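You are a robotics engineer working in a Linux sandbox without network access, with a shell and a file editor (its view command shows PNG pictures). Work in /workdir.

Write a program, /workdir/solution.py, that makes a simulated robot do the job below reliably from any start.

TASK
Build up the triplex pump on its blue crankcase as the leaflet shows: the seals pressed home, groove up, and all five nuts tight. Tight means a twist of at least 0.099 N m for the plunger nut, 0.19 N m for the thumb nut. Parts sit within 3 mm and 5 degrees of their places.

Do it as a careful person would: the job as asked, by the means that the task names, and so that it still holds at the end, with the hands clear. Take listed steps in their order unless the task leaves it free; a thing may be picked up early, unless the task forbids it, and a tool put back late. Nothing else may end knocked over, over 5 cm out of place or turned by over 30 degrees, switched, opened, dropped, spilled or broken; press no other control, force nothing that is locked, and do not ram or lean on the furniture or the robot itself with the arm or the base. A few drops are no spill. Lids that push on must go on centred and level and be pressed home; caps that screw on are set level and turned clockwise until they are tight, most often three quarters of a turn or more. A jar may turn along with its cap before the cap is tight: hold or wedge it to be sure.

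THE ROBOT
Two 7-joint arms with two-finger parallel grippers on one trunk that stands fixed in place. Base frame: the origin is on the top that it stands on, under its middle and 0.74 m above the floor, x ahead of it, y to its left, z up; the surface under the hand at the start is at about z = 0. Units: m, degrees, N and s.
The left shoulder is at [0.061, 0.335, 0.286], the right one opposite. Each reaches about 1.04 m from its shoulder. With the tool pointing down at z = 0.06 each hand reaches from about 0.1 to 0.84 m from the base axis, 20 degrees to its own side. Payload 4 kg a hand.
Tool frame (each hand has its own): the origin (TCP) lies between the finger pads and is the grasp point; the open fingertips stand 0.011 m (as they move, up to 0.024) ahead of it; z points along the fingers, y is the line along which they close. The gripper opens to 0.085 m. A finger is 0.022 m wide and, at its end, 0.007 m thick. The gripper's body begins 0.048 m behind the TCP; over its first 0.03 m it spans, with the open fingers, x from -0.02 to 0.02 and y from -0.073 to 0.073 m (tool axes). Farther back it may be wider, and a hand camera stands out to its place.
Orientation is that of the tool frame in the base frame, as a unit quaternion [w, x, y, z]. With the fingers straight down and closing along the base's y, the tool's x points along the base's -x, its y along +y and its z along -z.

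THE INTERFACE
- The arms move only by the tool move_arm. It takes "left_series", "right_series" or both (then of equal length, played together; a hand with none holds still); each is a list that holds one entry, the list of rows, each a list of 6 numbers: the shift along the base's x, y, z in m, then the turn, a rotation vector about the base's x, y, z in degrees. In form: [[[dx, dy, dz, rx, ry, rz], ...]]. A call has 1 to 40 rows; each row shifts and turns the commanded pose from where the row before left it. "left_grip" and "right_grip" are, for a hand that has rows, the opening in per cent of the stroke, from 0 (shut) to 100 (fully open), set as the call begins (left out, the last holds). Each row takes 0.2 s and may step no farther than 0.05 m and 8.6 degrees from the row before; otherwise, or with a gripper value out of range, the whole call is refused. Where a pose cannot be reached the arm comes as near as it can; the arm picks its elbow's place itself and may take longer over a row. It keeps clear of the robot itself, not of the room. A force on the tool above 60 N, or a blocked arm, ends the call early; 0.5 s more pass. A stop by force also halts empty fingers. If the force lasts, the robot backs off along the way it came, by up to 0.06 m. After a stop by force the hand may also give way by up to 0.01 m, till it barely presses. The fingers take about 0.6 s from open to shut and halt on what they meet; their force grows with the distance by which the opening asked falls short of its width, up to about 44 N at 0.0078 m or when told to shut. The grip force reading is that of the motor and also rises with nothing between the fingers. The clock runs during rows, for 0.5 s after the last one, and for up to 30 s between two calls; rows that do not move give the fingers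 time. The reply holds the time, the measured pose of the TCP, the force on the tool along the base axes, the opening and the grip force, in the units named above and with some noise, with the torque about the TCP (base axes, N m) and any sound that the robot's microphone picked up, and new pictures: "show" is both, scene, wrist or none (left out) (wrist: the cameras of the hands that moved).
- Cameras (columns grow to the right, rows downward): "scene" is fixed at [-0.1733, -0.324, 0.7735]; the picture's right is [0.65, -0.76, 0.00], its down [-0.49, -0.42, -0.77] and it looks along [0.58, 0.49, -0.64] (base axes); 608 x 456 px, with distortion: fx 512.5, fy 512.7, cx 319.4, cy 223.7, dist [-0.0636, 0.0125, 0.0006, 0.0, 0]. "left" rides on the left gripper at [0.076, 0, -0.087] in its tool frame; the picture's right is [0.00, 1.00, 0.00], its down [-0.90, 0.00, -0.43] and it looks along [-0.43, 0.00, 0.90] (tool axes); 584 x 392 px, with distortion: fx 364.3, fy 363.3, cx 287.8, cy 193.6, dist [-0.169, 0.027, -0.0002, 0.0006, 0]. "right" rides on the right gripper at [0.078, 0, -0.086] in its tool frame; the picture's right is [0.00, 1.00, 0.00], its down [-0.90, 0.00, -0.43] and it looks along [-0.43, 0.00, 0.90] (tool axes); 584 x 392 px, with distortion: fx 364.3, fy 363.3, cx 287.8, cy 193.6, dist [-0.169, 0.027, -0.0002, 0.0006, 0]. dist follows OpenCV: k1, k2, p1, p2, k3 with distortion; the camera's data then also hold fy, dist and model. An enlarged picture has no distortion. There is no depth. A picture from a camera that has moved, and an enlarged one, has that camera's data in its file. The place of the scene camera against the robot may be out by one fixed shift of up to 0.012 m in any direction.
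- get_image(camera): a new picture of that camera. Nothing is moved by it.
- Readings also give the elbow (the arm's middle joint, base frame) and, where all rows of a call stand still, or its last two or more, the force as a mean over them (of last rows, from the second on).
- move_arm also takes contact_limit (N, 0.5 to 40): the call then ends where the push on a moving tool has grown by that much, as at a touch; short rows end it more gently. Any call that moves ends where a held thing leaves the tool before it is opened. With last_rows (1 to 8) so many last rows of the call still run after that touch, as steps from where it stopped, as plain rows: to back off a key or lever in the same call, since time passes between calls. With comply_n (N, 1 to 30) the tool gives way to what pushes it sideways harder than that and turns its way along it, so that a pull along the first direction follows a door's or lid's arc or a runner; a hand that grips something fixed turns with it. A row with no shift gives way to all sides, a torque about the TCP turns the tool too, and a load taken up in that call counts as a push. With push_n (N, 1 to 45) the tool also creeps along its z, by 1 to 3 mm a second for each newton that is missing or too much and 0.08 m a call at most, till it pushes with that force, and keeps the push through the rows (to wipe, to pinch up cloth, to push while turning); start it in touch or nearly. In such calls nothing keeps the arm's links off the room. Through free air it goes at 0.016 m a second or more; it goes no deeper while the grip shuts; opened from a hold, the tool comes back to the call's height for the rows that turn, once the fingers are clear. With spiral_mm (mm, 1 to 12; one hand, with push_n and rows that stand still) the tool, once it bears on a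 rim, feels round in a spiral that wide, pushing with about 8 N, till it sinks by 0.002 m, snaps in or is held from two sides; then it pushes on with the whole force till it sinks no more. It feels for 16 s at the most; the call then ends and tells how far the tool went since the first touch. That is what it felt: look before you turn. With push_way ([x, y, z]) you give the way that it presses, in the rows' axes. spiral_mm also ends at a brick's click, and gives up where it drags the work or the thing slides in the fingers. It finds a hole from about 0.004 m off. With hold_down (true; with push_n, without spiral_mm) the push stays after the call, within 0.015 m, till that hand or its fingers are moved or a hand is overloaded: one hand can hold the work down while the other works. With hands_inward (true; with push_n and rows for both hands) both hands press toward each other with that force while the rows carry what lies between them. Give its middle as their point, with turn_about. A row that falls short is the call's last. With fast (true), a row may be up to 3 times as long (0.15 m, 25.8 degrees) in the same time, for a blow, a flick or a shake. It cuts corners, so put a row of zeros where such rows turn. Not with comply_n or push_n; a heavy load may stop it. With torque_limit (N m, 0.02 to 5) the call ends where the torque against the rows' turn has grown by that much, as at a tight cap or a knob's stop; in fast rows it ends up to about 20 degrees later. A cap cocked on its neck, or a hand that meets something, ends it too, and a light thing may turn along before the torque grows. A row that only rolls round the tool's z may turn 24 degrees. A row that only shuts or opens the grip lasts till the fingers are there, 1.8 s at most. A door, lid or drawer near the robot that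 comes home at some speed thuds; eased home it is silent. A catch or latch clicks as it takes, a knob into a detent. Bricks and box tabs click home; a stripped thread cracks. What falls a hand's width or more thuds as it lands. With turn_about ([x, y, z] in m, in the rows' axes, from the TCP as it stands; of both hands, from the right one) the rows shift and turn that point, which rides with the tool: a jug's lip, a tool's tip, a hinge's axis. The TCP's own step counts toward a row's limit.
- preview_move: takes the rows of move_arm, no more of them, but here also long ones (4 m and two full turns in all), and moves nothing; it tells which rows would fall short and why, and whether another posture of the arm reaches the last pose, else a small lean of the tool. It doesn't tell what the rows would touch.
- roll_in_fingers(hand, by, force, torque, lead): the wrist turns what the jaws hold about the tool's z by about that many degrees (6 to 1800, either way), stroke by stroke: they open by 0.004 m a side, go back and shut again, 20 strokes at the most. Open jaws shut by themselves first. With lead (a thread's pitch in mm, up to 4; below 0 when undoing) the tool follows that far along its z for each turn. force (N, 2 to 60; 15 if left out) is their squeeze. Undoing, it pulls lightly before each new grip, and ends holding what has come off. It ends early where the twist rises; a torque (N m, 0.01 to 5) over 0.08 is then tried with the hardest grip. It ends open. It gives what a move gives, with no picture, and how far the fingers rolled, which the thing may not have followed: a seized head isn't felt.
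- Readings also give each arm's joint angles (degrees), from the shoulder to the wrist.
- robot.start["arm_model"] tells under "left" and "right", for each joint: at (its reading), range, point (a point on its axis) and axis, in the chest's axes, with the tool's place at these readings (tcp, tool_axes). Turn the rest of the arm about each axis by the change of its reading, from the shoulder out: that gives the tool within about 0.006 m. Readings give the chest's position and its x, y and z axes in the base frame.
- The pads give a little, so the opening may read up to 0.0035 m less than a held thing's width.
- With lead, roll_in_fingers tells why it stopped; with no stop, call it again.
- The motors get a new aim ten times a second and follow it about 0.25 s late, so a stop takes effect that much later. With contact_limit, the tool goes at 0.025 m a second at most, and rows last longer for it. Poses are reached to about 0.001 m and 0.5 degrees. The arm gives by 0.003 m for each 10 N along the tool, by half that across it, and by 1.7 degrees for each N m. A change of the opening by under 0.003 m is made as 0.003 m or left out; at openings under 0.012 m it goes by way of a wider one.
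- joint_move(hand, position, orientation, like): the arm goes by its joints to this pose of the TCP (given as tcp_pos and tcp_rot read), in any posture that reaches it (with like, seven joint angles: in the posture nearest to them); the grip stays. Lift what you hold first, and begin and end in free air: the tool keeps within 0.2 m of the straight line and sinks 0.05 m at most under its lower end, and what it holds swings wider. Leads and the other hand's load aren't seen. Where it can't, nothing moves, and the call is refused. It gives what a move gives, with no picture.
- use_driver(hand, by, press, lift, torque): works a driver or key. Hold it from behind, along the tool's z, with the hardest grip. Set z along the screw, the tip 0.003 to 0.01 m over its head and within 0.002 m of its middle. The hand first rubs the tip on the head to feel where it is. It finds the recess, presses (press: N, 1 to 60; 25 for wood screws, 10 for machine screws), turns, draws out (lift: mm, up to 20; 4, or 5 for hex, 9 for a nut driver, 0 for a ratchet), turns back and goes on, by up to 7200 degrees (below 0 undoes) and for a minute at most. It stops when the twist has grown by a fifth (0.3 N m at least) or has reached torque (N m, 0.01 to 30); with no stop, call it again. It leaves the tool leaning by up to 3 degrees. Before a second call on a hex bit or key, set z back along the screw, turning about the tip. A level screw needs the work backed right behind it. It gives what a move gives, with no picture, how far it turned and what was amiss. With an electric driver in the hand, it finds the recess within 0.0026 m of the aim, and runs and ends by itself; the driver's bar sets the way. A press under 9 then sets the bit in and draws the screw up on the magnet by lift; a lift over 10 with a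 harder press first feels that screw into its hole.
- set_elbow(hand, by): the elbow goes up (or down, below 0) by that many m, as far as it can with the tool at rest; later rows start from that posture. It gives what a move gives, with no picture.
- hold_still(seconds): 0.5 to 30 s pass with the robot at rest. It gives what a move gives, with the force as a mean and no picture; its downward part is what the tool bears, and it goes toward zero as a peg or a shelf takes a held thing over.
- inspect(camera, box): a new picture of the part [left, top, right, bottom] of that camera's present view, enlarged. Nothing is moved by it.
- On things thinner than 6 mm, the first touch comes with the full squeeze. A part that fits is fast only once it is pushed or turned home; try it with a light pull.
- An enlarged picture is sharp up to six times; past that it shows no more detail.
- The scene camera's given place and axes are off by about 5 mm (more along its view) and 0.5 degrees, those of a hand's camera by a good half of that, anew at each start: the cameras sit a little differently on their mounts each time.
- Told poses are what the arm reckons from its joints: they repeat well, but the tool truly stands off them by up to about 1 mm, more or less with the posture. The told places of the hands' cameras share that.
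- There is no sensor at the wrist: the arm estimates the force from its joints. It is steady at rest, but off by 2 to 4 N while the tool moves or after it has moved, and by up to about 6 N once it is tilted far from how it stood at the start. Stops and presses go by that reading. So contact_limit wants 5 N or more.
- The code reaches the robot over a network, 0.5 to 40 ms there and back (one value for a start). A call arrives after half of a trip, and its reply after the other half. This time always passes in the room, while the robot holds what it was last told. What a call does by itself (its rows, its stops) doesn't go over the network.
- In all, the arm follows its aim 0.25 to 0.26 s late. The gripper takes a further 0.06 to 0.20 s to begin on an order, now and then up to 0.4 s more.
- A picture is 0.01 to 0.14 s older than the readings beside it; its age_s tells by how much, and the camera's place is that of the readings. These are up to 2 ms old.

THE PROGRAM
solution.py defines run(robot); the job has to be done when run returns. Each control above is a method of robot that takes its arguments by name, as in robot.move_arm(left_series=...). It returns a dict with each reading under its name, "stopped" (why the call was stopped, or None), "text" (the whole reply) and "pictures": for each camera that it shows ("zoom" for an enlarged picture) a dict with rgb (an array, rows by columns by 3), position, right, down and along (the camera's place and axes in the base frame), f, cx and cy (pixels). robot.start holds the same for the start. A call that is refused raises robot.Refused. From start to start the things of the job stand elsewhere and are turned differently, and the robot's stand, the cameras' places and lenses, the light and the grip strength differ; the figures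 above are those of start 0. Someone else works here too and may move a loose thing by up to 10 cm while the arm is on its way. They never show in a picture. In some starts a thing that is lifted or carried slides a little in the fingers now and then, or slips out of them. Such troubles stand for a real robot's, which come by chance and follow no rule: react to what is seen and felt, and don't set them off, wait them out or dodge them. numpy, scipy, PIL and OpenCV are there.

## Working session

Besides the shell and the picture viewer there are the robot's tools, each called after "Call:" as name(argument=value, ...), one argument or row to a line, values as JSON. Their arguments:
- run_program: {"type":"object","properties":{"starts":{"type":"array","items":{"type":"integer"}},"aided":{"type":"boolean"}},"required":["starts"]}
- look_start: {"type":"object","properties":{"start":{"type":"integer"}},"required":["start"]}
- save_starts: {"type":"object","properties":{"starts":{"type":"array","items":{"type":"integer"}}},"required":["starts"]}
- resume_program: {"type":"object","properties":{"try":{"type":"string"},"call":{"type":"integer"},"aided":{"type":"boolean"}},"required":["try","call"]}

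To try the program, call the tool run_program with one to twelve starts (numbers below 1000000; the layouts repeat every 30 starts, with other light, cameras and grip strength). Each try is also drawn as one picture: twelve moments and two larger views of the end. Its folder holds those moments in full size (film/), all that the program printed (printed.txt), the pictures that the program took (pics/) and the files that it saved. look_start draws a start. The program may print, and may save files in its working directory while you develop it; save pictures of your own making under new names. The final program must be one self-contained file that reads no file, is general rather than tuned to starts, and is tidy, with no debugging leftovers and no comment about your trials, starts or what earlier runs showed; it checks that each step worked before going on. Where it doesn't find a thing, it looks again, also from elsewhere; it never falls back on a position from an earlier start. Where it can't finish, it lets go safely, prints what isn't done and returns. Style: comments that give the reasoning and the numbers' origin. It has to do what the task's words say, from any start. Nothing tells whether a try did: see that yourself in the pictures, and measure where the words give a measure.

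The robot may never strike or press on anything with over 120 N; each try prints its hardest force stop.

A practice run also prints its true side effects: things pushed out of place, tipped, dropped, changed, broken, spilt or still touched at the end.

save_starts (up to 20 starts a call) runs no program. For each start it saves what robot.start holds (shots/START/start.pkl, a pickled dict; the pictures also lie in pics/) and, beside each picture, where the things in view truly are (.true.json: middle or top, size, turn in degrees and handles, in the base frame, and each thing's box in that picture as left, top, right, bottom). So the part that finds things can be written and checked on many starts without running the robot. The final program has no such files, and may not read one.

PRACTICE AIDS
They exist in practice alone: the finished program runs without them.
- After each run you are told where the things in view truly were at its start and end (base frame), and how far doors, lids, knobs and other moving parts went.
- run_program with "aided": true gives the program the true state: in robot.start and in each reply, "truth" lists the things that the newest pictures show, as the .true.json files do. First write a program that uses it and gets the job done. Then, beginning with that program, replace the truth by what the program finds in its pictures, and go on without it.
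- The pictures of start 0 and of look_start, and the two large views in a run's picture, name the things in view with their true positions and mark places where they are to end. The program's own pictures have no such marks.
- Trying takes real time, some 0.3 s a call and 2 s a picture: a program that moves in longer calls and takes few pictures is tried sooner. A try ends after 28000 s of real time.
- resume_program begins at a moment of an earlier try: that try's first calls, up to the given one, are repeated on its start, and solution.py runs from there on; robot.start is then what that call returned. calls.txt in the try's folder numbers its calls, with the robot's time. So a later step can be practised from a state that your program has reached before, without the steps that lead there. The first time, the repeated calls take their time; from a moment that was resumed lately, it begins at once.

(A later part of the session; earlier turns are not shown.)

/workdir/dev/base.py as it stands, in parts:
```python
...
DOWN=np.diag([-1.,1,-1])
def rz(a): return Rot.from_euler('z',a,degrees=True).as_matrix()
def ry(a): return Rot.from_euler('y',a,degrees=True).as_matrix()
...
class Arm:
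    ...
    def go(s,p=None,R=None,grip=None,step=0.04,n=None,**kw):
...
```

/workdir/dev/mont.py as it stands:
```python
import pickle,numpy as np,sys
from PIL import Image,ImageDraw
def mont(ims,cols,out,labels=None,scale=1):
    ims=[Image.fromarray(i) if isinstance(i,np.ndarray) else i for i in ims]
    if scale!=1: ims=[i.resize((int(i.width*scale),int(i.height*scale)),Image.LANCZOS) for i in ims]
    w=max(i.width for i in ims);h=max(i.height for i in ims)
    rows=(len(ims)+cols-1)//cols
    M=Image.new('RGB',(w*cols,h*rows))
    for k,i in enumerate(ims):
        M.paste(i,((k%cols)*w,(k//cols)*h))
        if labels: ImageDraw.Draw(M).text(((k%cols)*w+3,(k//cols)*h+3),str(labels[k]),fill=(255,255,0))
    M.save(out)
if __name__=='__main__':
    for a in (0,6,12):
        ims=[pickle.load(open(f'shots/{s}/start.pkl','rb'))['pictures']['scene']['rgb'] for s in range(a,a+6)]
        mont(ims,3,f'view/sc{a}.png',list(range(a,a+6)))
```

View /workdir/view/013_zoom.png

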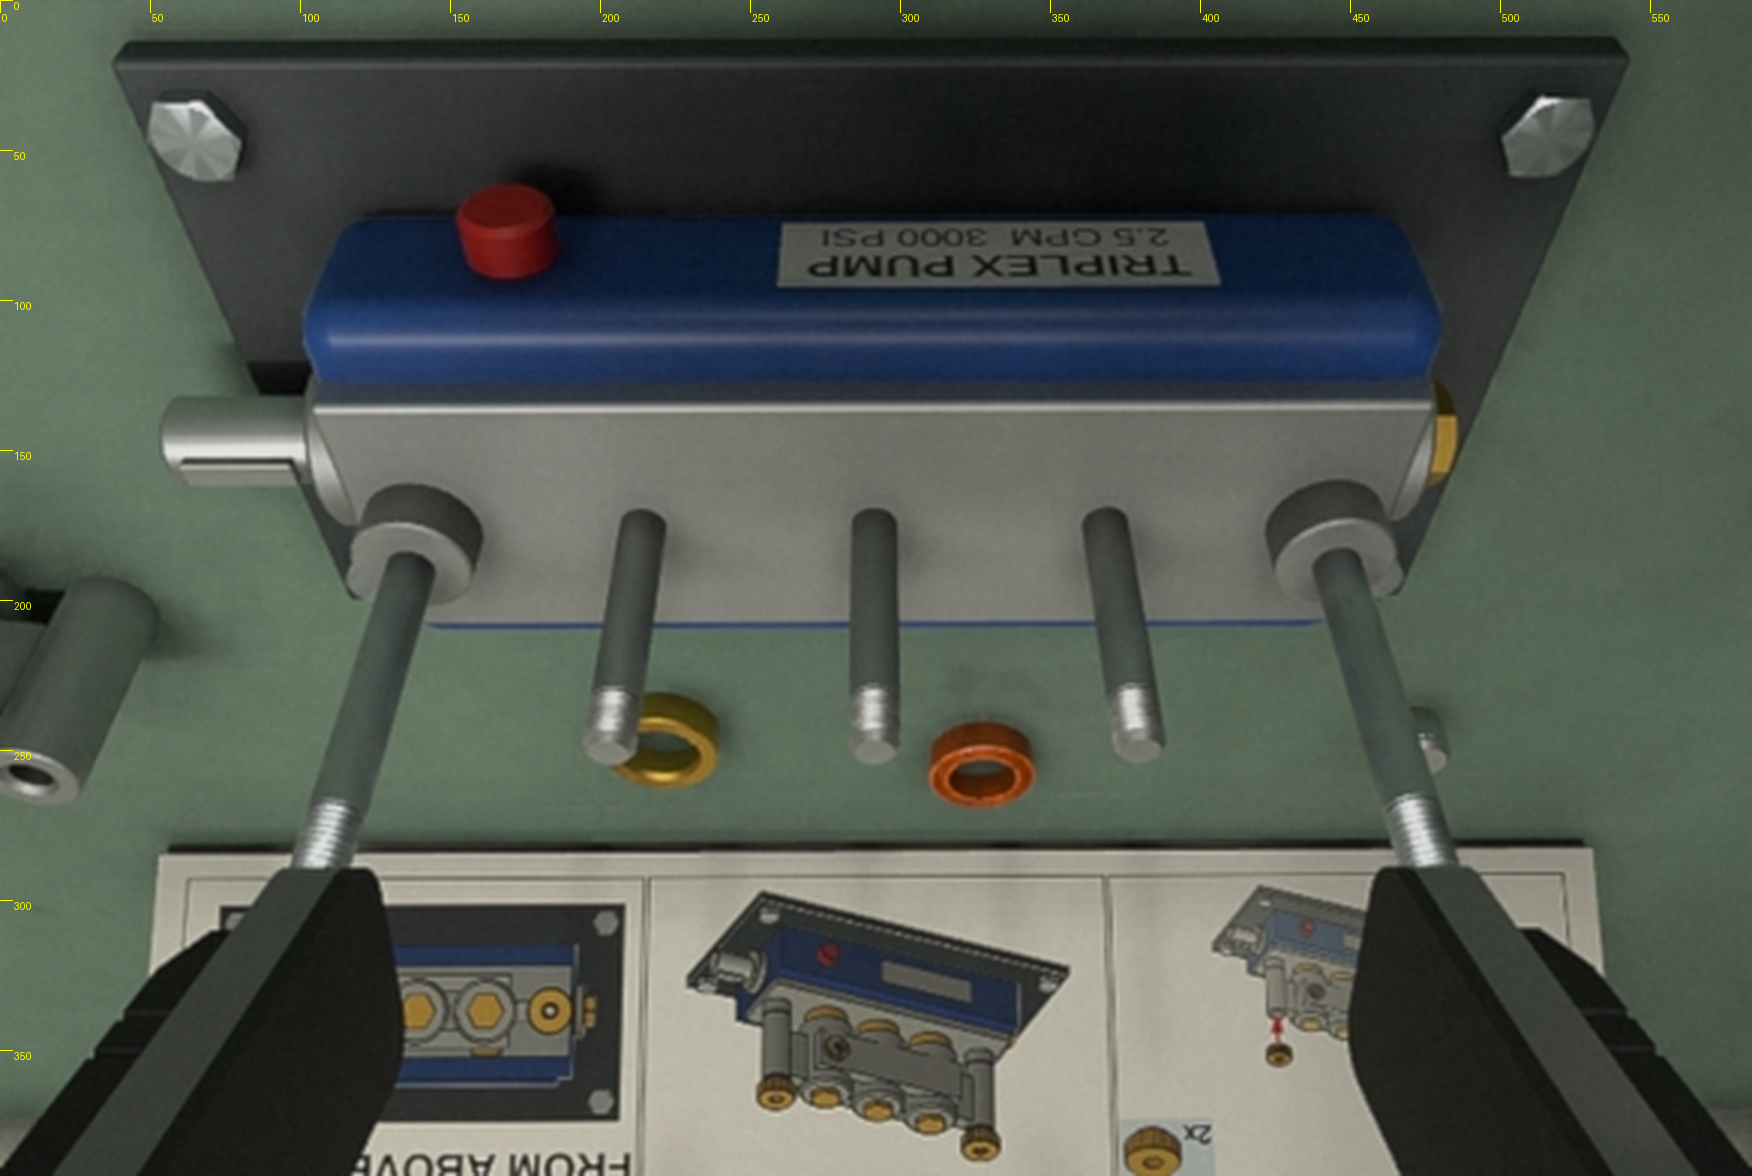

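View /workdir/view/017_zoom.png

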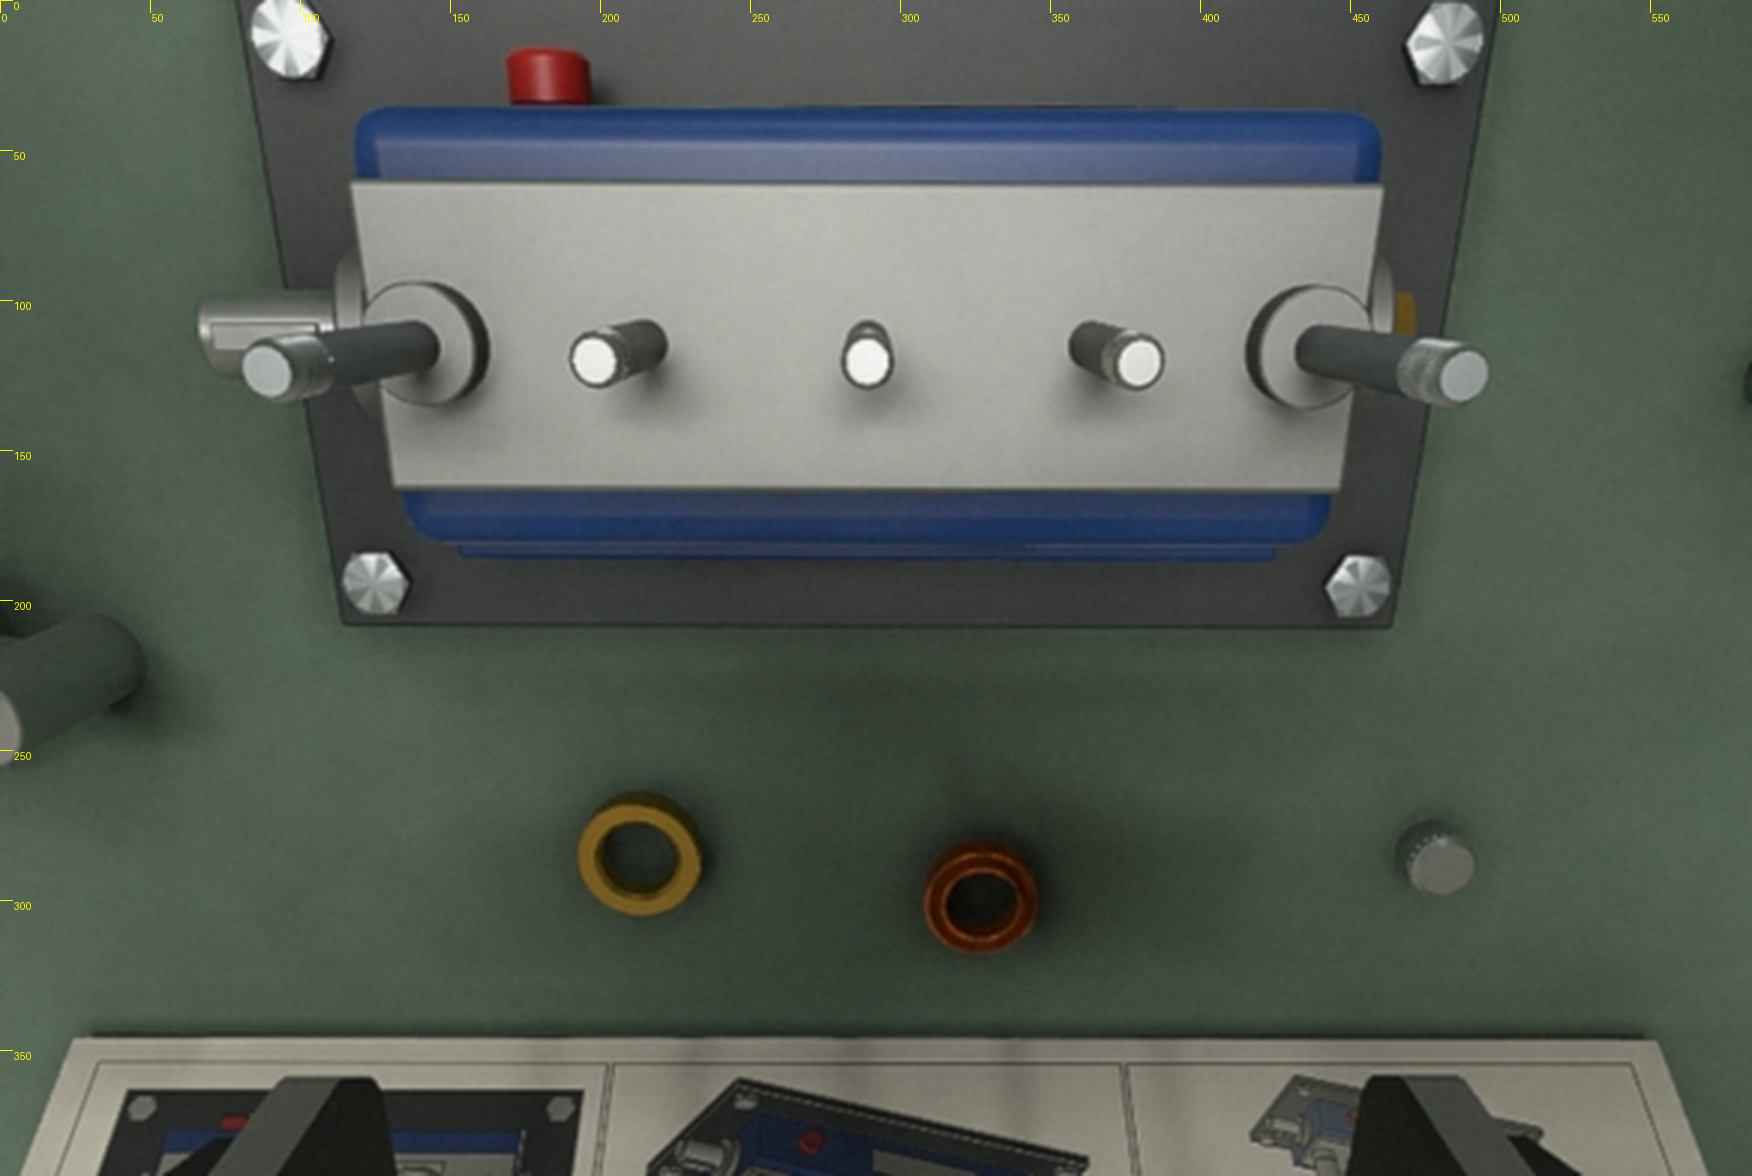

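```bash
cd /workdir; python3 - <<'E'
import json,numpy as np
P='runs/004_start0/pics/'
A=json.load(open(P+'013_zoom.json'));B=json.load(open(P+'017_zoom.json'))
def ray(c,u,s=3):
    u=(np.array(u)+.5)/s-.5
    d=np.array(c['along'])+np.array(c['right'])*(u[0]-c['cx'])/c['f']+np.array(c['down'])*(u[1]-c['cy'])/c['f']
    return np.array(c['position']),d/np.linalg.norm(d)
def tri(*rs):
    M=sum(np.eye(3)-np.outer(d,d) for o,d in rs);b=sum((np.eye(3)-np.outer(d,d))@o for o,d in rs)
    return np.linalg.solve(M,b).round(4)
for n,a,b in [('rod1',(609,749),(596,362)),('rod2',(875,749),(867,362)),('rod3',(1139,748),(1137,363)),
 ('deck c1',(315,407),(352,183)),('deck c2',(1432,406),(1382,186)),('boltA',(193,143),(290,37)),('boltB',(1549,139),(1448,42)),
 ('boss1',(411,565),(420,344)),('boss2',(1335,563),(1315,347)),('ring',(662,750),(639,860)),('seal',(982,776),(980,902))]:
    print(n,tri(ray(A,a),ray(B,b)))
def at(c,u,ax,v):
    o,d=ray(c,u);return (o+d*(v-o[ax])/d[ax]).round(4)
for u in [(267,370),(1463,376)]: print('stud',at(B,u,0,0.36))
for u in [(392,487),(1340,490)]: print('deck',at(B,u,2,0.05))
for u in [(343,625),(1393,627)]: print('plate',at(B,u,2,0.006))
for u in [(113,62),(1630,58)]: print('plate',at(A,u,2,0.006))
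E
```

```text
rod1 [0.3557 0.1284 0.0942]
rod2 [0.3555 0.1688 0.0944]
rod3 [0.3555 0.2089 0.0943]
deck c1 [0.3302 0.079  0.0448]
deck c2 [0.33   0.2581 0.0453]
boltA [0.3044 0.0589 0.0102]
boltB [0.3043 0.2784 0.0098]
boss1 [0.3555 0.0901 0.0555]
boss2 [0.3554 0.2471 0.0555]
ring [0.4772 0.1115 0.0049]
seal [0.4884 0.1969 0.0056]
stud [0.36   0.0605 0.0516]
stud [0.36   0.2727 0.0576]
deck [0.3805 0.0792 0.05  ]
deck [0.3806 0.2566 0.05  ]
plate [0.4178 0.0476 0.006 ]
plate [0.4177 0.2885 0.006 ]
plate [0.2932 0.0497 0.006 ]
plate [0.293  0.2883 0.006 ]
```

```bash
cd /workdir; python3 - <<'E'
import json,collections,pickle,numpy as np,sys
sys.path.insert(0,'dev')
from mont import *
S=collections.defaultdict(set);bad=[];mind=[]
for s in range(30):
    T={}
    for c in ('scene','left','right'):
        for t in json.load(open(f'/workdir/shots/{s}/pics/000_{c}.true.json'))['things']:
            T[(t['name'],tuple(t['centre']))]=t
    P=[t for t in T.values() if t['name'].split()[0] in('ceramic','brass','plunger','thumb','pump')]
    for t in P:
        S[t['name']].add((tuple(t['size']),t['tilt']))
        c=np.array(t['centre'][:2]);dl=np.linalg.norm(c-[.06,.33]);dr=np.linalg.norm(c-[.06,-.33])
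        if not(.255<dl<.70 or .255<dr<.70): bad.append((s,t['name'],list(t['centre'][:2]),round(float(dl),3),round(float(dr),3)))
    C=np.array([t['centre'][:2] for t in P]);D=np.linalg.norm(C[:,None]-C,axis=2)+np.eye(len(C));mind.append(round(float(D.min()),3))
print(dict(S));print(mind)
for b in bad:print(b)
ims=[pickle.load(open(f'shots/{s}/start.pkl','rb'))['pictures']['scene']['rgb'] for s in range(6,30)]
mont(ims[:12],4,'view/a.png',list(range(6,18)),scale=.8);mont(ims[12:],4,'view/b.png',list(range(18,30)),scale=.8)
E
```

```text
{'ceramic plunger': {((0.018, 0.018, 0.04), 0)}, 'brass ring': {((0.03, 0.03, 0.01), 0)}, 'pump manifold': {((0.176, 0.05, 0.056), 0)}, 'plunger nut': {((0.016, 0.016, 0.013), 0)}, 'plunger seal': {((0.028, 0.028, 0.009), 0)}, 'thumb nut': {((0.026, 0.026, 0.014), 0)}}
[0.046, 0.061, 0.065, 0.057, 0.058, 0.078, 0.049, 0.06, 0.053, 0.047, 0.045, 0.046, 0.057, 0.066, 0.047, 0.047, 0.051, 0.06, 0.053, 0.036, 0.04, 0.051, 0.053, 0.061, 0.056, 0.052, 0.05, 0.046, 0.059, 0.05]
(0, 'ceramic plunger', [0.279, 0.363], 0.221, 0.727)
(1, 'brass ring', [0.182, 0.397], 0.139, 0.737)
(1, 'ceramic plunger', [0.283, 0.336], 0.223, 0.702)
(2, 'brass ring', [0.147, 0.388], 0.105, 0.723)
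(2, 'ceramic plunger', [0.188, 0.457], 0.18, 0.797)
(2, 'ceramic plunger', [0.283, 0.429], 0.244, 0.791)
(2, 'plunger nut', [0.209, 0.369], 0.154, 0.715)
(3, 'ceramic plunger', [0.252, 0.379], 0.198, 0.735)
(3, 'thumb nut', [0.13, 0.408], 0.105, 0.741)
(4, 'plunger seal', [0.293, -0.353], 0.722, 0.234)
(5, 'ceramic plunger', [0.159, 0.406], 0.125, 0.743)
(5, 'thumb nut', [0.263, 0.413], 0.219, 0.77)
(6, 'plunger nut', [0.159, 0.449], 0.155, 0.785)
(8, 'brass ring', [0.275, -0.393], 0.754, 0.224)
(9, 'ceramic plunger', [0.286, 0.365], 0.229, 0.731)
(9, 'plunger nut', [0.202, 0.374], 0.149, 0.718)
(10, 'plunger nut', [0.19, 0.365], 0.135, 0.707)
(10, 'plunger nut', [0.238, 0.379], 0.185, 0.731)
(10, 'thumb nut', [0.283, 0.378], 0.228, 0.742)
(11, 'plunger nut', [0.187, 0.495], 0.208, 0.835)
(11, 'plunger nut', [0.185, 0.441], 0.167, 0.781)
(13, 'thumb nut', [0.157, 0.408], 0.124, 0.744)
(14, 'ceramic plunger', [0.305, 0.341], 0.245, 0.714)
(14, 'thumb nut', [0.264, 0.364], 0.207, 0.723)
(15, 'ceramic plunger', [0.203, 0.474], 0.203, 0.817)
(15, 'plunger nut', [0.286, 0.355], 0.227, 0.721)
(16, 'brass ring', [0.279, -0.415], 0.777, 0.235)
(18, 'plunger seal', [0.305, 0.396], 0.254, 0.766)
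(18, 'plunger nut', [0.175, 0.395], 0.132, 0.734)
(18, 'plunger nut', [0.252, 0.404], 0.206, 0.759)
(19, 'thumb nut', [0.236, 0.422], 0.199, 0.772)
(20, 'brass ring', [0.759, -0.371], 0.99, 0.7)
(20, 'plunger seal', [0.752, -0.443], 1.037, 0.701)
(25, 'brass ring', [0.243, -0.382], 0.735, 0.19)
(27, 'plunger seal', [0.29, -0.36], 0.727, 0.232)
```

View /workdir/view/a.png

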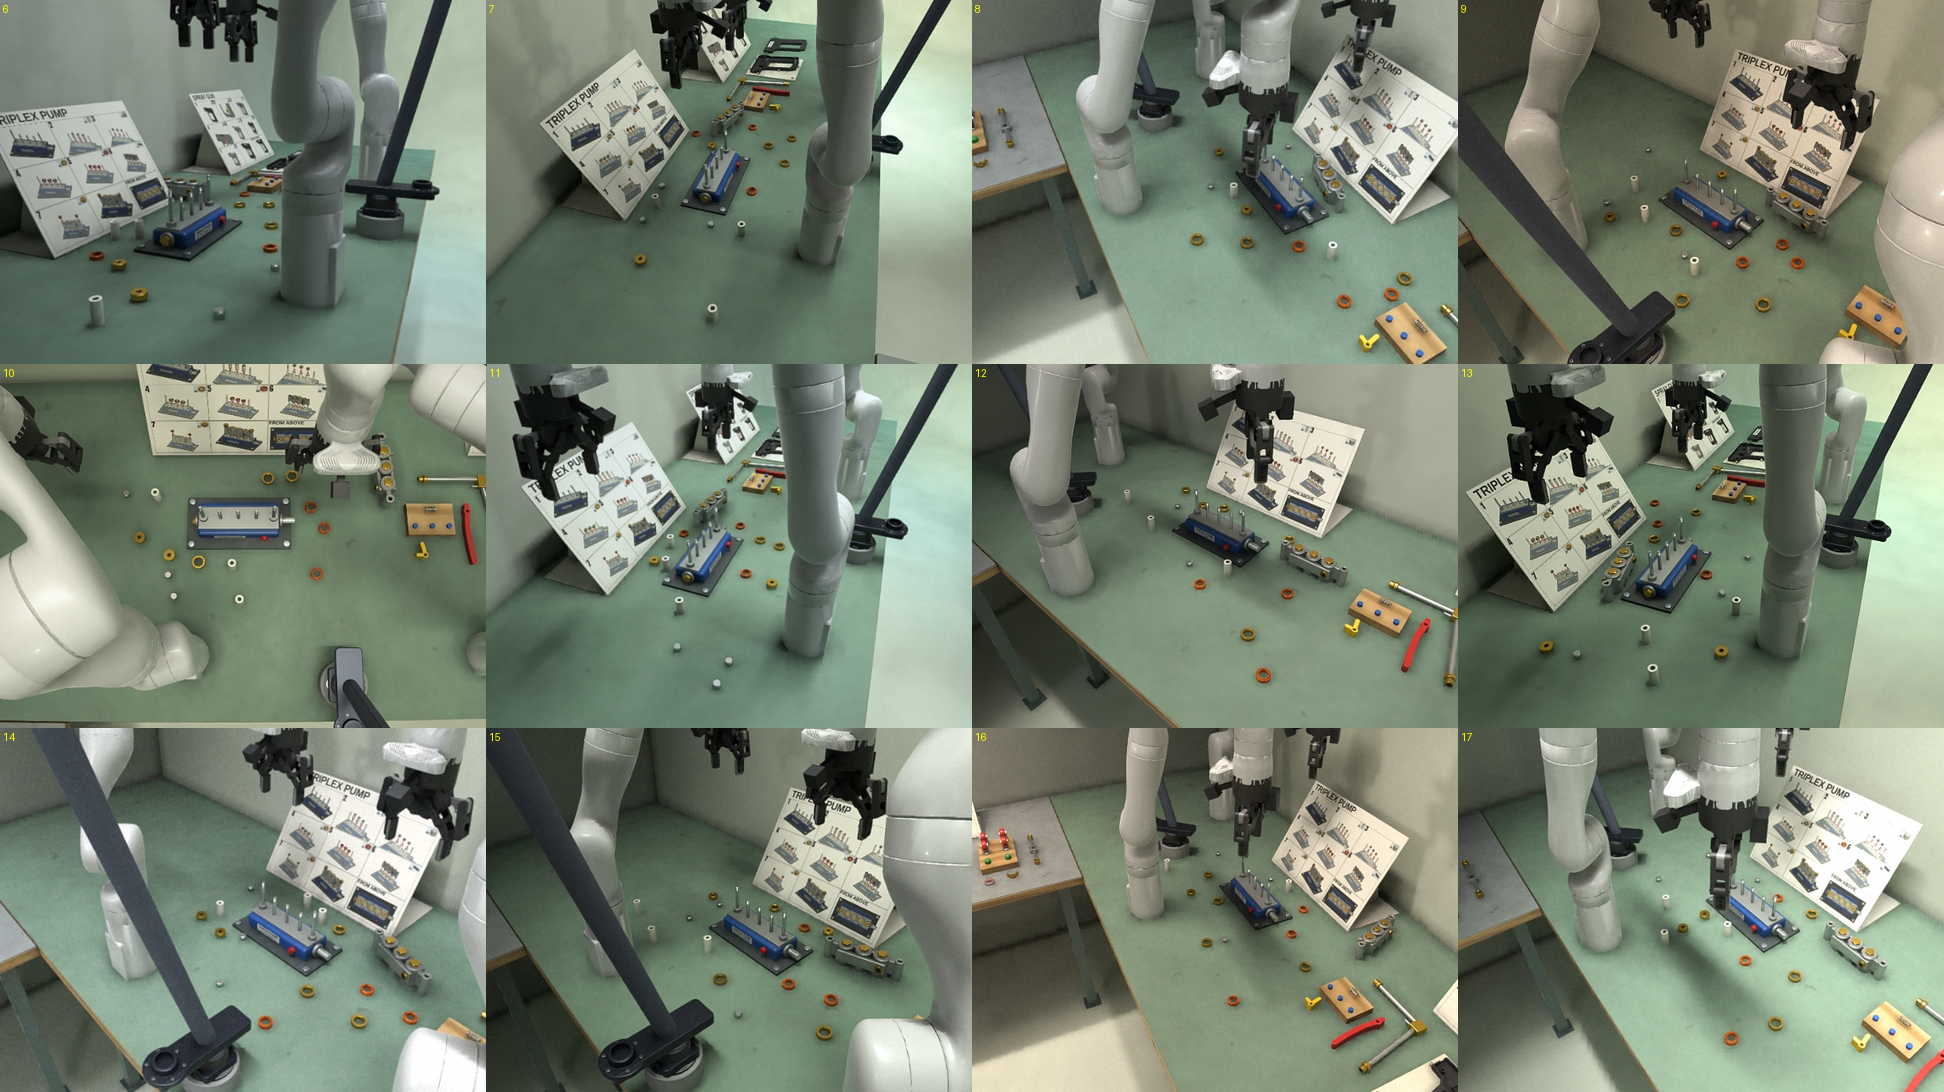

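View /workdir/view/b.png

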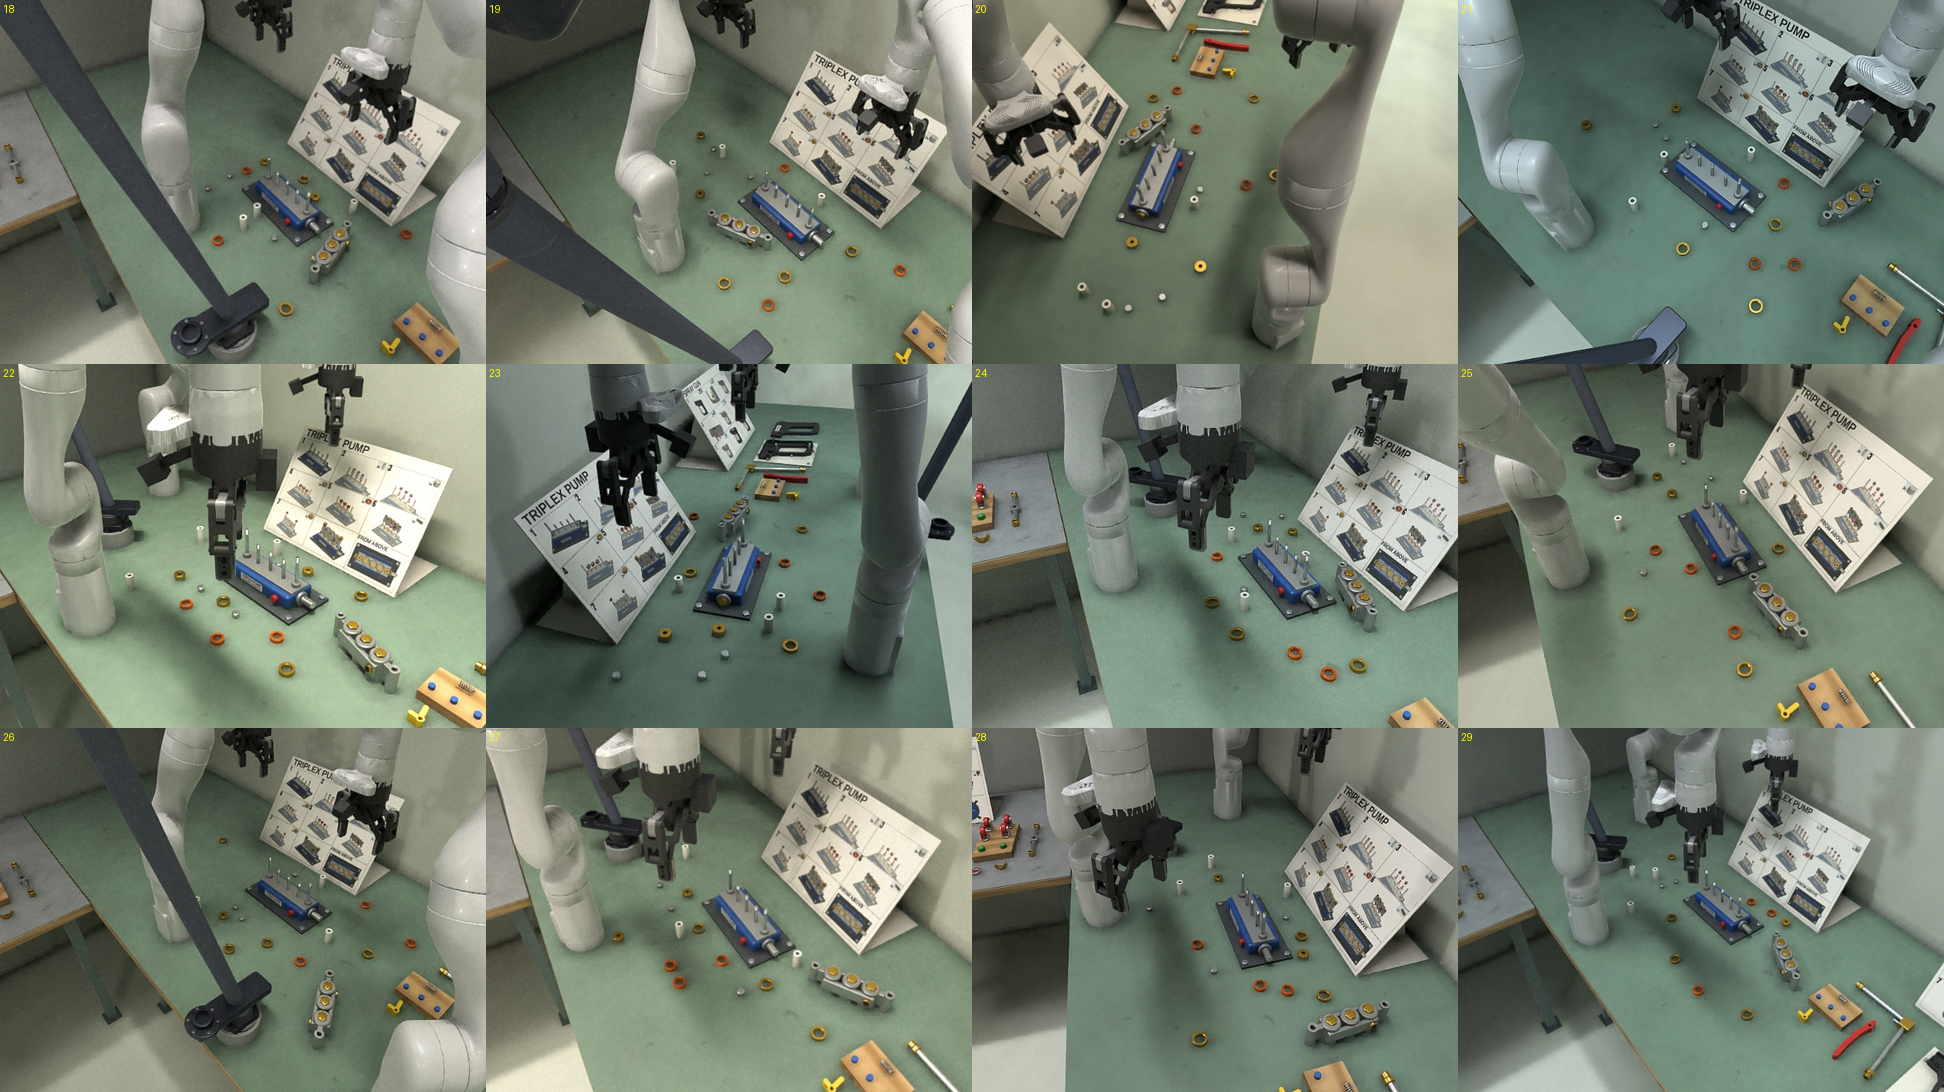

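```bash
cd /workdir; cat >> dev/base.py <<'E'
def ori(yaw,tilt=0): return rz(yaw)@ry(-tilt)@DOWN
CAM=np.array([0.077,0,-0.0865]);ALONG=np.array([-0.434,0,0.901])
def view(P,yaw,tilt,d,up=0):
    R=ori(yaw,tilt); a=Rot.from_euler('y',-up,degrees=True).apply(ALONG)
    return np.array(P)-R@(CAM+a*d),R
LOG=[]
def keep(o,h,tag):
    for c,p in o['pictures'].items():
        LOG.append(dict(tag=tag,cam=c,hand=h,pic=p,o={k:v for k,v in o.items() if k!='pictures'}))
def dump(): pickle.dump(LOG,open('log.pkl','wb'))
E
cat dev/base.py > solution.py; cat >> solution.py <<'E'
def run(robot):
    L=Arm(robot,'left');R=Arm(robot,'right')
    C=[0.358,0.17,0.07]
    R.go([0.3,-0.3,0.35])
    def shoot(A,tag):
        A.go(n=2)
        o=robot.inspect(camera=A.h,box=[100,0,484,258]);keep(o,A.h,tag)
        if 'left_tcp_pos' not in o: LOG[-1]['o']={k:v for k,v in A.last.items() if k!='pictures'}; print('no readings')
        print(tag,A.last[A.h+'_joint angles'],A.last['stopped'])
    for A in (L,R):
        for yaw,tilt,d in ((0,0,.24),(0,25,.24),(-60,15,.24),(-120,15,.24),(-180,0,.24),(-180,20,.24),(-250,15,.24),(-270,0,0.2)):
            p,Rm=view(C,yaw,tilt,d,8)
            A.go(p,Rm);shoot(A,'cal')
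        A.go(A.p+[0,0,.1]);A.go(R=ori(-180));A.go(R=ori(-90));
        if A is L: A.go([0.35,0.55,0.35])
    R.go([0.33,0.0,0.2],ori(0),grip=35)
    L.go([0.33,0.28,0.25],ori(-90,64.5))
    o=L.go(n=2,show='wrist');keep(o,'left','prof')
    R.go(R=ori(-90));o=robot.get_image(camera='left');keep(o,'left','prof')
    R.go(grip=100,n=4);o=robot.get_image(camera='left');keep(o,'left','prof')
    R.go([0.4,-0.2,0.3],ori(0))
    L.go([0.38,0.25,0.25],ori(-145,60));o=robot.get_image(camera='left');keep(o,'left','trunk')
    L.go([0.38,0.0,0.25],ori(-180,60));o=robot.get_image(camera='left');keep(o,'left','trunk')
    print(o['text'],o.keys())
    dump()
E
```

```text
(no output)
```

Call:
run_program(
  starts=[0],
)

```text
start 0: the program ran to its end; ended at 83 s after 68 calls; force stops 0; side effects: none; picture: runs/005_start0/film.png
truly, at the start (base frame, m): ceramic plunger middle [0.279, 0.363, 0.02], turned 40.0 degrees; brass ring middle [0.251, -0.075, 0.005], turned 85.0 degrees; ceramic plunger middle [0.233, 0.307, 0.02], turned -107.0 degrees; brass ring middle [0.231, 0.149, 0.005], turned 119.0 degrees; ceramic plunger middle [0.386, 0.409, 0.02], turned -109.0 degrees; brass ring middle [0.479, 0.114, 0.005], turned 120.0 degrees; pump manifold middle [0.419, -0.087, 0.028], turned 81.0 degrees; plunger nut middle [0.368, 0.367, 0.007], turned 133.0 degrees; plunger seal middle [0.304, -0.054, 0.005], turned 49.0 degrees; plunger nut middle [0.299, 0.431, 0.007], turned 80.0 degrees; plunger seal middle [0.491, 0.198, 0.005], turned -47.0 degrees; plunger nut middle [0.479, 0.311, 0.007], turned -132.0 degrees; plunger seal middle [0.343, -0.185, 0.005], turned -57.0 degrees; thumb nut middle [0.472, 0.45, 0.007], turned -107.0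 degrees; leaflet middle [0.629, 0.17, 0.133], turned -90.0 degrees; push pin middle [0.347, -0.235, 0.016], turned -90.0 degrees
truly, at the end (base frame, m): ceramic plunger middle [0.279, 0.363, 0.02], turned 40.0 degrees; brass ring middle [0.251, -0.075, 0.005], turned 85.0 degrees; ceramic plunger middle [0.233, 0.307, 0.02], turned -107.0 degrees; brass ring middle [0.231, 0.149, 0.005], turned 119.0 degrees; ceramic plunger middle [0.386, 0.409, 0.02], turned -109.0 degrees; brass ring middle [0.479, 0.114, 0.005], turned 120.0 degrees; pump manifold middle [0.419, -0.087, 0.028], turned 81.0 degrees; plunger nut middle [0.368, 0.367, 0.007], turned 133.0 degrees; plunger seal middle [0.304, -0.054, 0.005], turned 49.0 degrees; plunger nut middle [0.299, 0.431, 0.007], turned 80.0 degrees; plunger seal middle [0.491, 0.198, 0.005], turned -47.0 degrees; plunger seal middle [0.343, -0.185, 0.005], turned -57.0 degrees; thumb nut middle [0.472, 0.45, 0.007], turned -107.0 degrees; push pin middle [0.347, -0.235, 0.016], turned -90.0 degrees; trigger spring middle [0.387, -0.275, 0.025], turned -90.0 degrees; push pin middle [0.347, -0.275, 0.016], turned -90.0 degrees
no readings
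cal [99.5, 37.6, 100.4, 126.2, -40.4, 67.6, -158.6] None
no readings
cal [126.9, 42.3, 114.4, 145.0, -51.1, 45.3, -157.9] None
no readings
cal [126.5, 41.3, 114.3, 144.8, -50.5, 45.0, -156.3] None
no readings
cal [125.8, 41.3, 114.4, 144.9, -51.2, 45.3, -154.1] None
no readings
cal [126.1, 41.3, 114.4, 144.8, -51.9, 45.1, -151.7] None
no readings
cal [89.9, 38.1, 86.9, 130.1, -47.7, 58.9, -148.9] None
no readings
cal [105.3, 23.7, 73.3, 131.5, -38.6, 45.0, -110.3] None
no readings
cal [68.8, 8.1, 37.4, 144.7, -43.3, 27.5, -82.9] None
no readings
cal [61.3, 39.3, -5.1, 73.2, 3.5, 67.7, 113.3] None
no readings
cal [88.3, 37.3, 9.9, 90.5, 24.4, 50.8, 84.1] None
no readings
cal [75.1, 60.4, 13.7, 35.4, 0.2, 94.2, 52.8] None
no readings
cal [66.7, 74.8, 14.1, 2.3, -5.8, 116.1, 31.1] None
no readings
cal [72.1, 49.6, 25.3, 56.0, -12.2, 83.2, -19.0] None
no readings
cal [55.0, 65.6, 17.2, 26.9, -22.7, 106.7, -13.5] None
no readings
cal [65.9, 37.2, 30.6, 87.8, -35.7, 67.7, -59.0] None
no readings
cal [78.8, 46.0, 39.4, 76.1, -32.6, 76.1, -93.1] None
taken dict_keys(['stopped', 'text', 'taken', 'pictures'])
```

```bash
cd /workdir; python3 - <<'E'
import pickle,sys;sys.path.insert(0,'dev')
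from mont import *
L=pickle.load(open('runs/005_start0/log.pkl','rb'))
print(L[1]['o']['text']);print(L[1]['o'].keys())
for l in L[:16]:
    h=l['hand'];print(l['o'][h+'_tcp_pos'],l['o'][h+'_tcp_rot'],l['o'][h+'_elbow'],[x for x in l['o']['text'].split('\n') if ':' not in x or 'short' in x or 'reach' in x])
mont([l['pic']['rgb'] for l in L[8:]],4,'view/a.png',scale=.8)
E
```

```text
t: 10.3
left_tcp_pos: [0.2689, 0.1708, 0.1564]
left_tcp_rot: [0.167, 0.0, 0.986, 0.001]
left_contact_force: [-1.9, 1.6, -0.2]
left_mean force: [-1.85, 1.59, -0.06]
left_ft_torque: [-0.41, -0.37, 0.03]
left_width: 0.0852
left_finger_force: 0.0
left_joint angles: [126.9, 42.3, 114.4, 145.0, -51.1, 45.3, -157.9]
left_elbow: [-0.1011, 0.0908, 0.5928]
right_tcp_pos: [0.3004, -0.2998, 0.3496]
right_tcp_rot: [0.001, 0.001, 1.0, 0.0]
right_contact_force: [0.1, 1.4, -0.8]
right_mean force: [0.1, 1.47, -0.91]
right_ft_torque: [-0.11, 0.19, 0.04]
right_width: 0.0852
right_finger_force: 0.1
right_joint angles: [25.8, -10.4, 15.1, 107.6, 2.7, 82.4, 168.6]
right_elbow: [-0.0041, -0.367, 0.7001]
left joints allow a turn about the tool's z of: [360.0, 0.0]
chest position: [0.0001, -0.0, 0.2858]
chest axes: [[1.0, 0.0, 0.0], [0.0, 1.0, 0.0], [0.0, 0.0, 1.0]]
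dict_keys(['stopped', 'text', 't', 'left_tcp_pos', 'left_tcp_rot', 'left_contact_force', 'left_mean force', 'left_ft_torque', 'left_width', 'left_finger_force', 'left_joint angles', 'left_elbow', 'right_tcp_pos', 'right_tcp_rot', 'right_contact_force', 'right_mean force', 'right_ft_torque', 'right_width', 'right_finger_force', 'right_joint angles', 'right_elbow', "left joints allow a turn about the tool's z of", 'chest position', 'chest axes'])
[0.3013, 0.1709, 0.183] [0.001, 0.0, 1.0, 0.0] [0.0291, 0.07, 0.6158] []
[0.2689, 0.1708, 0.1564] [0.167, 0.0, 0.986, 0.001] [-0.1011, 0.0908, 0.5928] []
[0.2704, 0.1721, 0.1577] [0.164, 0.013, 0.986, 0.002] [-0.096, 0.095, 0.5979] []
[0.272, 0.172, 0.1575] [0.163, 0.022, 0.986, 0.0] [-0.0929, 0.0929, 0.5979] []
[0.2734, 0.1686, 0.1584] [0.167, 0.043, 0.985, 0.0] [-0.095, 0.0927, 0.598] []
[0.3085, 0.169, 0.1321] [-0.005, 0.044, 0.999, -0.01] [0.0722, 0.0648, 0.6131] []
[0.2459, 0.0905, 0.1395] [0.027, 0.609, 0.792, -0.029] [0.0228, 0.159, 0.6689] []
[0.2237, 0.1248, 0.1291] [0.093, 0.703, 0.698, -0.1] [0.089, 0.274, 0.702] []
[0.3018, 0.1708, 0.1834] [0.0, 0.001, 1.0, 0.0] [0.192, -0.099, 0.6119] []
[0.2585, 0.1705, 0.1488] [0.216, 0.0, 0.976, 0.001] [0.0731, -0.074, 0.6199] []
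[0.3158, 0.244, 0.1648] [0.115, 0.495, 0.859, -0.065] [0.16, 0.0232, 0.4919] []
[0.3513, 0.2434, 0.1648] [0.098, 0.673, 0.728, -0.088] [0.2257, 0.0411, 0.3939] []
[0.3666, 0.1708, 0.183] [0.077, 0.956, 0.283, -0.002] [0.165, -0.0251, 0.5569] []
[0.4013, 0.1704, 0.1572] [0.027, 0.941, 0.295, -0.167] [0.2852, -0.019, 0.4578] []
[0.3381, 0.092, 0.1642] [-0.041, 0.944, -0.301, -0.125] [0.1711, -0.098, 0.619] []
[0.3096, 0.1366, 0.1494] [0.052, 0.877, -0.474, -0.053] [0.126, -0.032, 0.575] []
```

View /workdir/view/a.png

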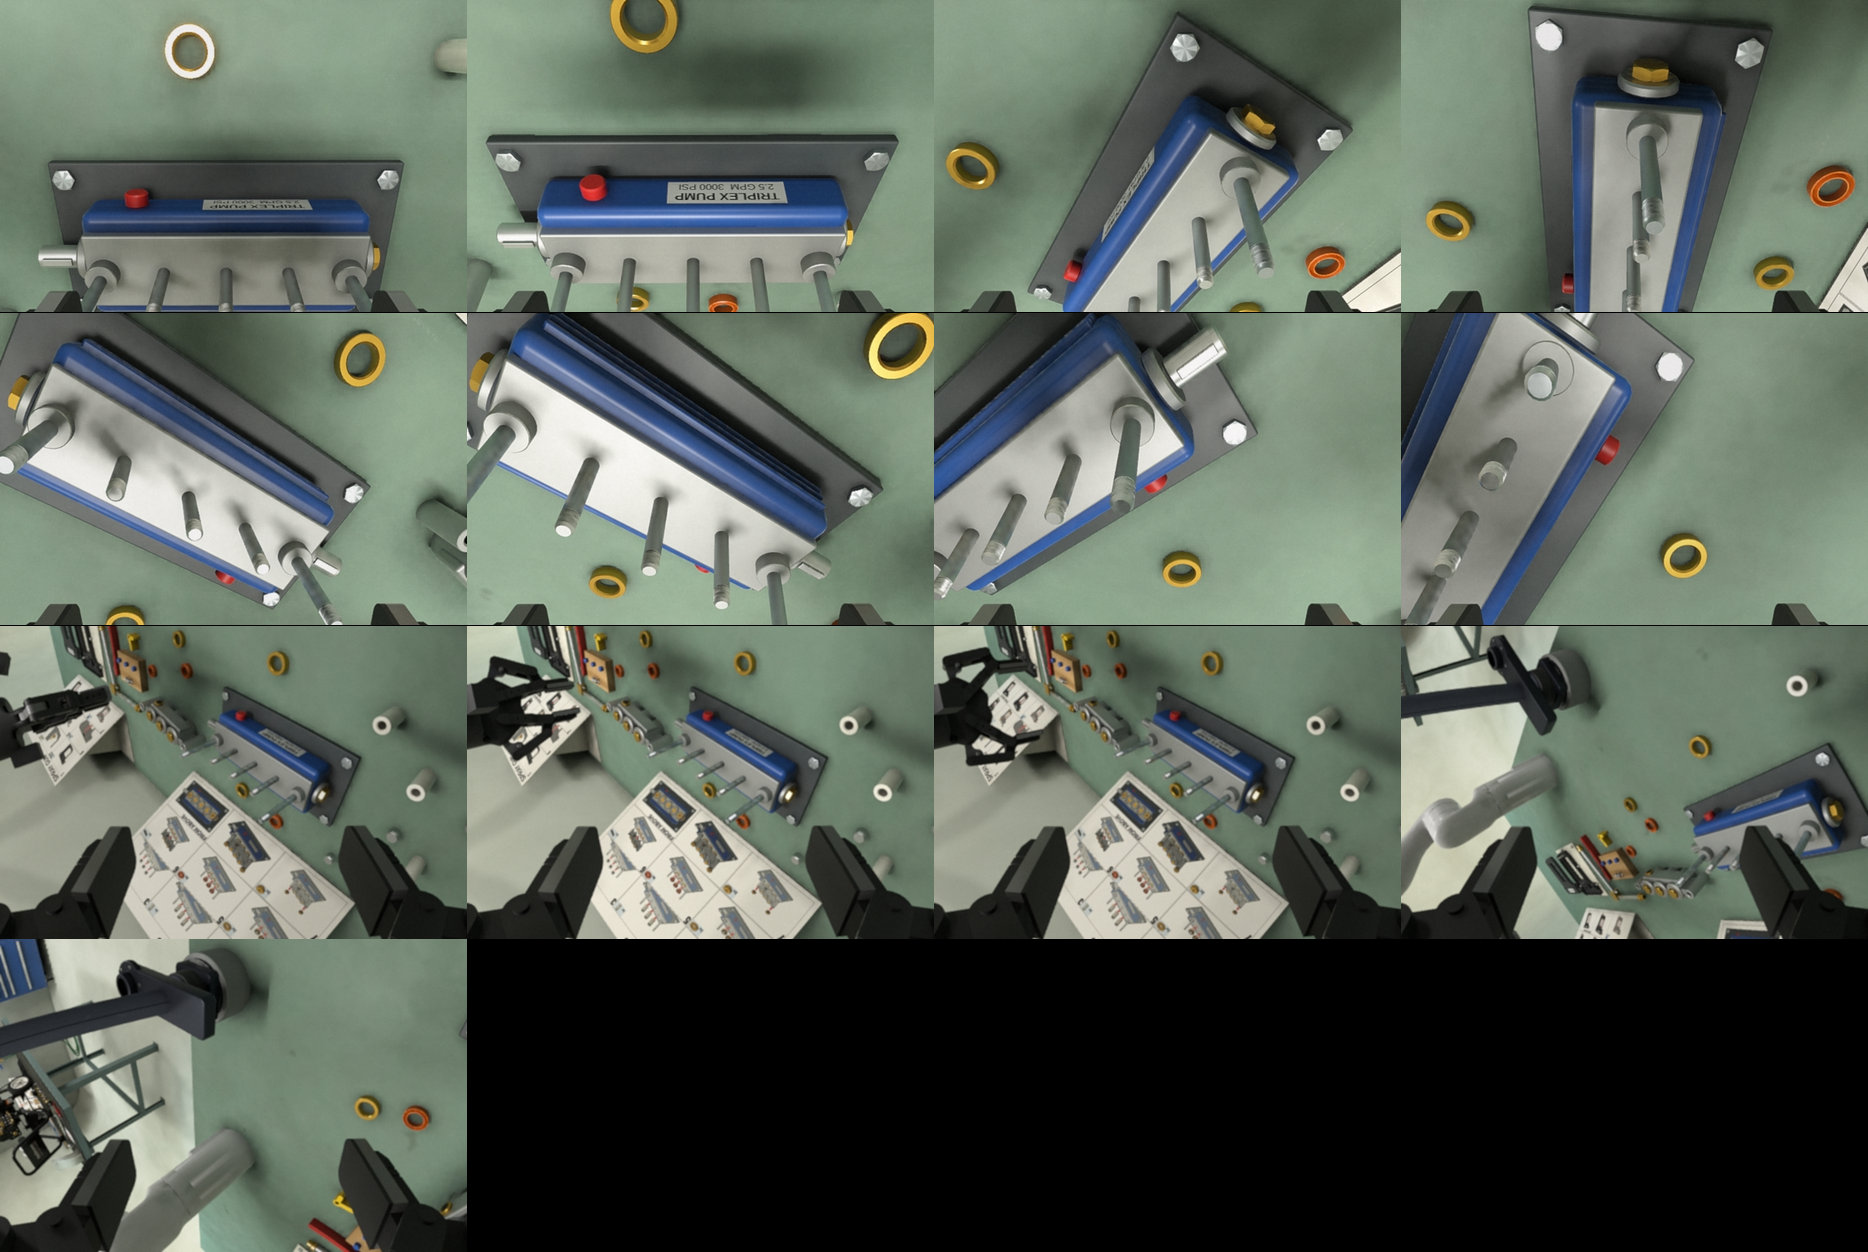

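```bash
cd /workdir; cat > dev/kin_test.py <<'E'
import sys;sys.path.insert(0,'dev')
from base import *
np.set_printoptions(precision=4,suppress=True,linewidth=160)
st=pickle.load(open('shots/0/start.pkl','rb'))
def fk(m,q):
    R=np.eye(3);t=np.zeros(3);pts=[];axs=[]
    for i in range(7):
        a=np.array(m['axis'][i]);p=np.array(m['point'][i])
        pts.append(R@p+t);axs.append(R@a)
        Ri=Rot.from_rotvec(a/np.linalg.norm(a)*np.radians(q[i]-m['at'][i])).as_matrix()
        t=t+R@(p-Ri@p);R=R@Ri
    return R@m['tcp']+t,R@np.array(m['tool_axes']).T,np.array(pts),np.array(axs)
for h in('left','right'):
    m=st['arm_model'][h]
    p,R,pts,axs=fk(m,np.zeros(7));print(h,p,'\n',R,'\n',np.c_[pts,axs])
for s in (4,17):
    st=pickle.load(open(f'shots/{s}/start.pkl','rb'));print(st['chest position'],st['left_joint angles'],st['right_joint angles'],fk(st['arm_model']['left'],np.zeros(7))[0])
E
python3 dev/kin_test.py
```

```text
left [0.06   0.3286 1.0446] 
 [[-1.     -0.0001  0.    ]
 [ 0.0001 -1.     -0.0001]
 [ 0.     -0.0001  1.    ]] 
 [[ 0.06    0.33   -0.1283  0.      0.     -1.    ]
 [ 0.06    0.3353  0.     -0.      1.      0.    ]
 [ 0.06    0.3417  0.2104 -0.      0.      1.    ]
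 [ 0.06    0.3354  0.4208 -0.      1.      0.    ]
 [ 0.0601  0.3289  0.6292  0.     -0.0001  1.    ]
 [ 0.0601  0.3288  0.7351  0.0001  1.      0.0001]
 [ 0.0601  0.3286  0.9025  0.     -0.0001  1.    ]]
right [ 0.06   -0.3287  1.0446] 
 [[-1.     -0.      0.0001]
 [ 0.     -1.     -0.0001]
 [ 0.0001 -0.0001  1.    ]] 
 [[ 0.06   -0.33   -0.1283  0.      0.      1.    ]
 [ 0.06   -0.3354 -0.      0.      1.      0.    ]
 [ 0.06   -0.3417  0.2104  0.      0.     -1.    ]
 [ 0.0599 -0.3354  0.4208  0.0001  1.     -0.    ]
 [ 0.0599 -0.329   0.6293 -0.      0.     -1.    ]
 [ 0.0599 -0.3288  0.7351 -0.0001  1.      0.    ]
 [ 0.0599 -0.3287  0.9025 -0.0001  0.0001 -1.    ]]
[-0.0, 0.0001, 0.2857] [41.1, 32.6, -0.9, 44.4, 0.4, 102.8, 138.3] [-8.9, 24.9, 35.2, 78.4, -14.2, 81.0, -136.3] [0.0599 0.3285 1.0447]
[-0.0, 0.0001, 0.2858] [46.1, 36.4, 2.6, 43.8, -1.6, 99.8, 135.8] [-9.2, 9.6, 27.4, 85.6, -4.3, 85.9, -143.5] [0.0601 0.3287 1.0446]
```

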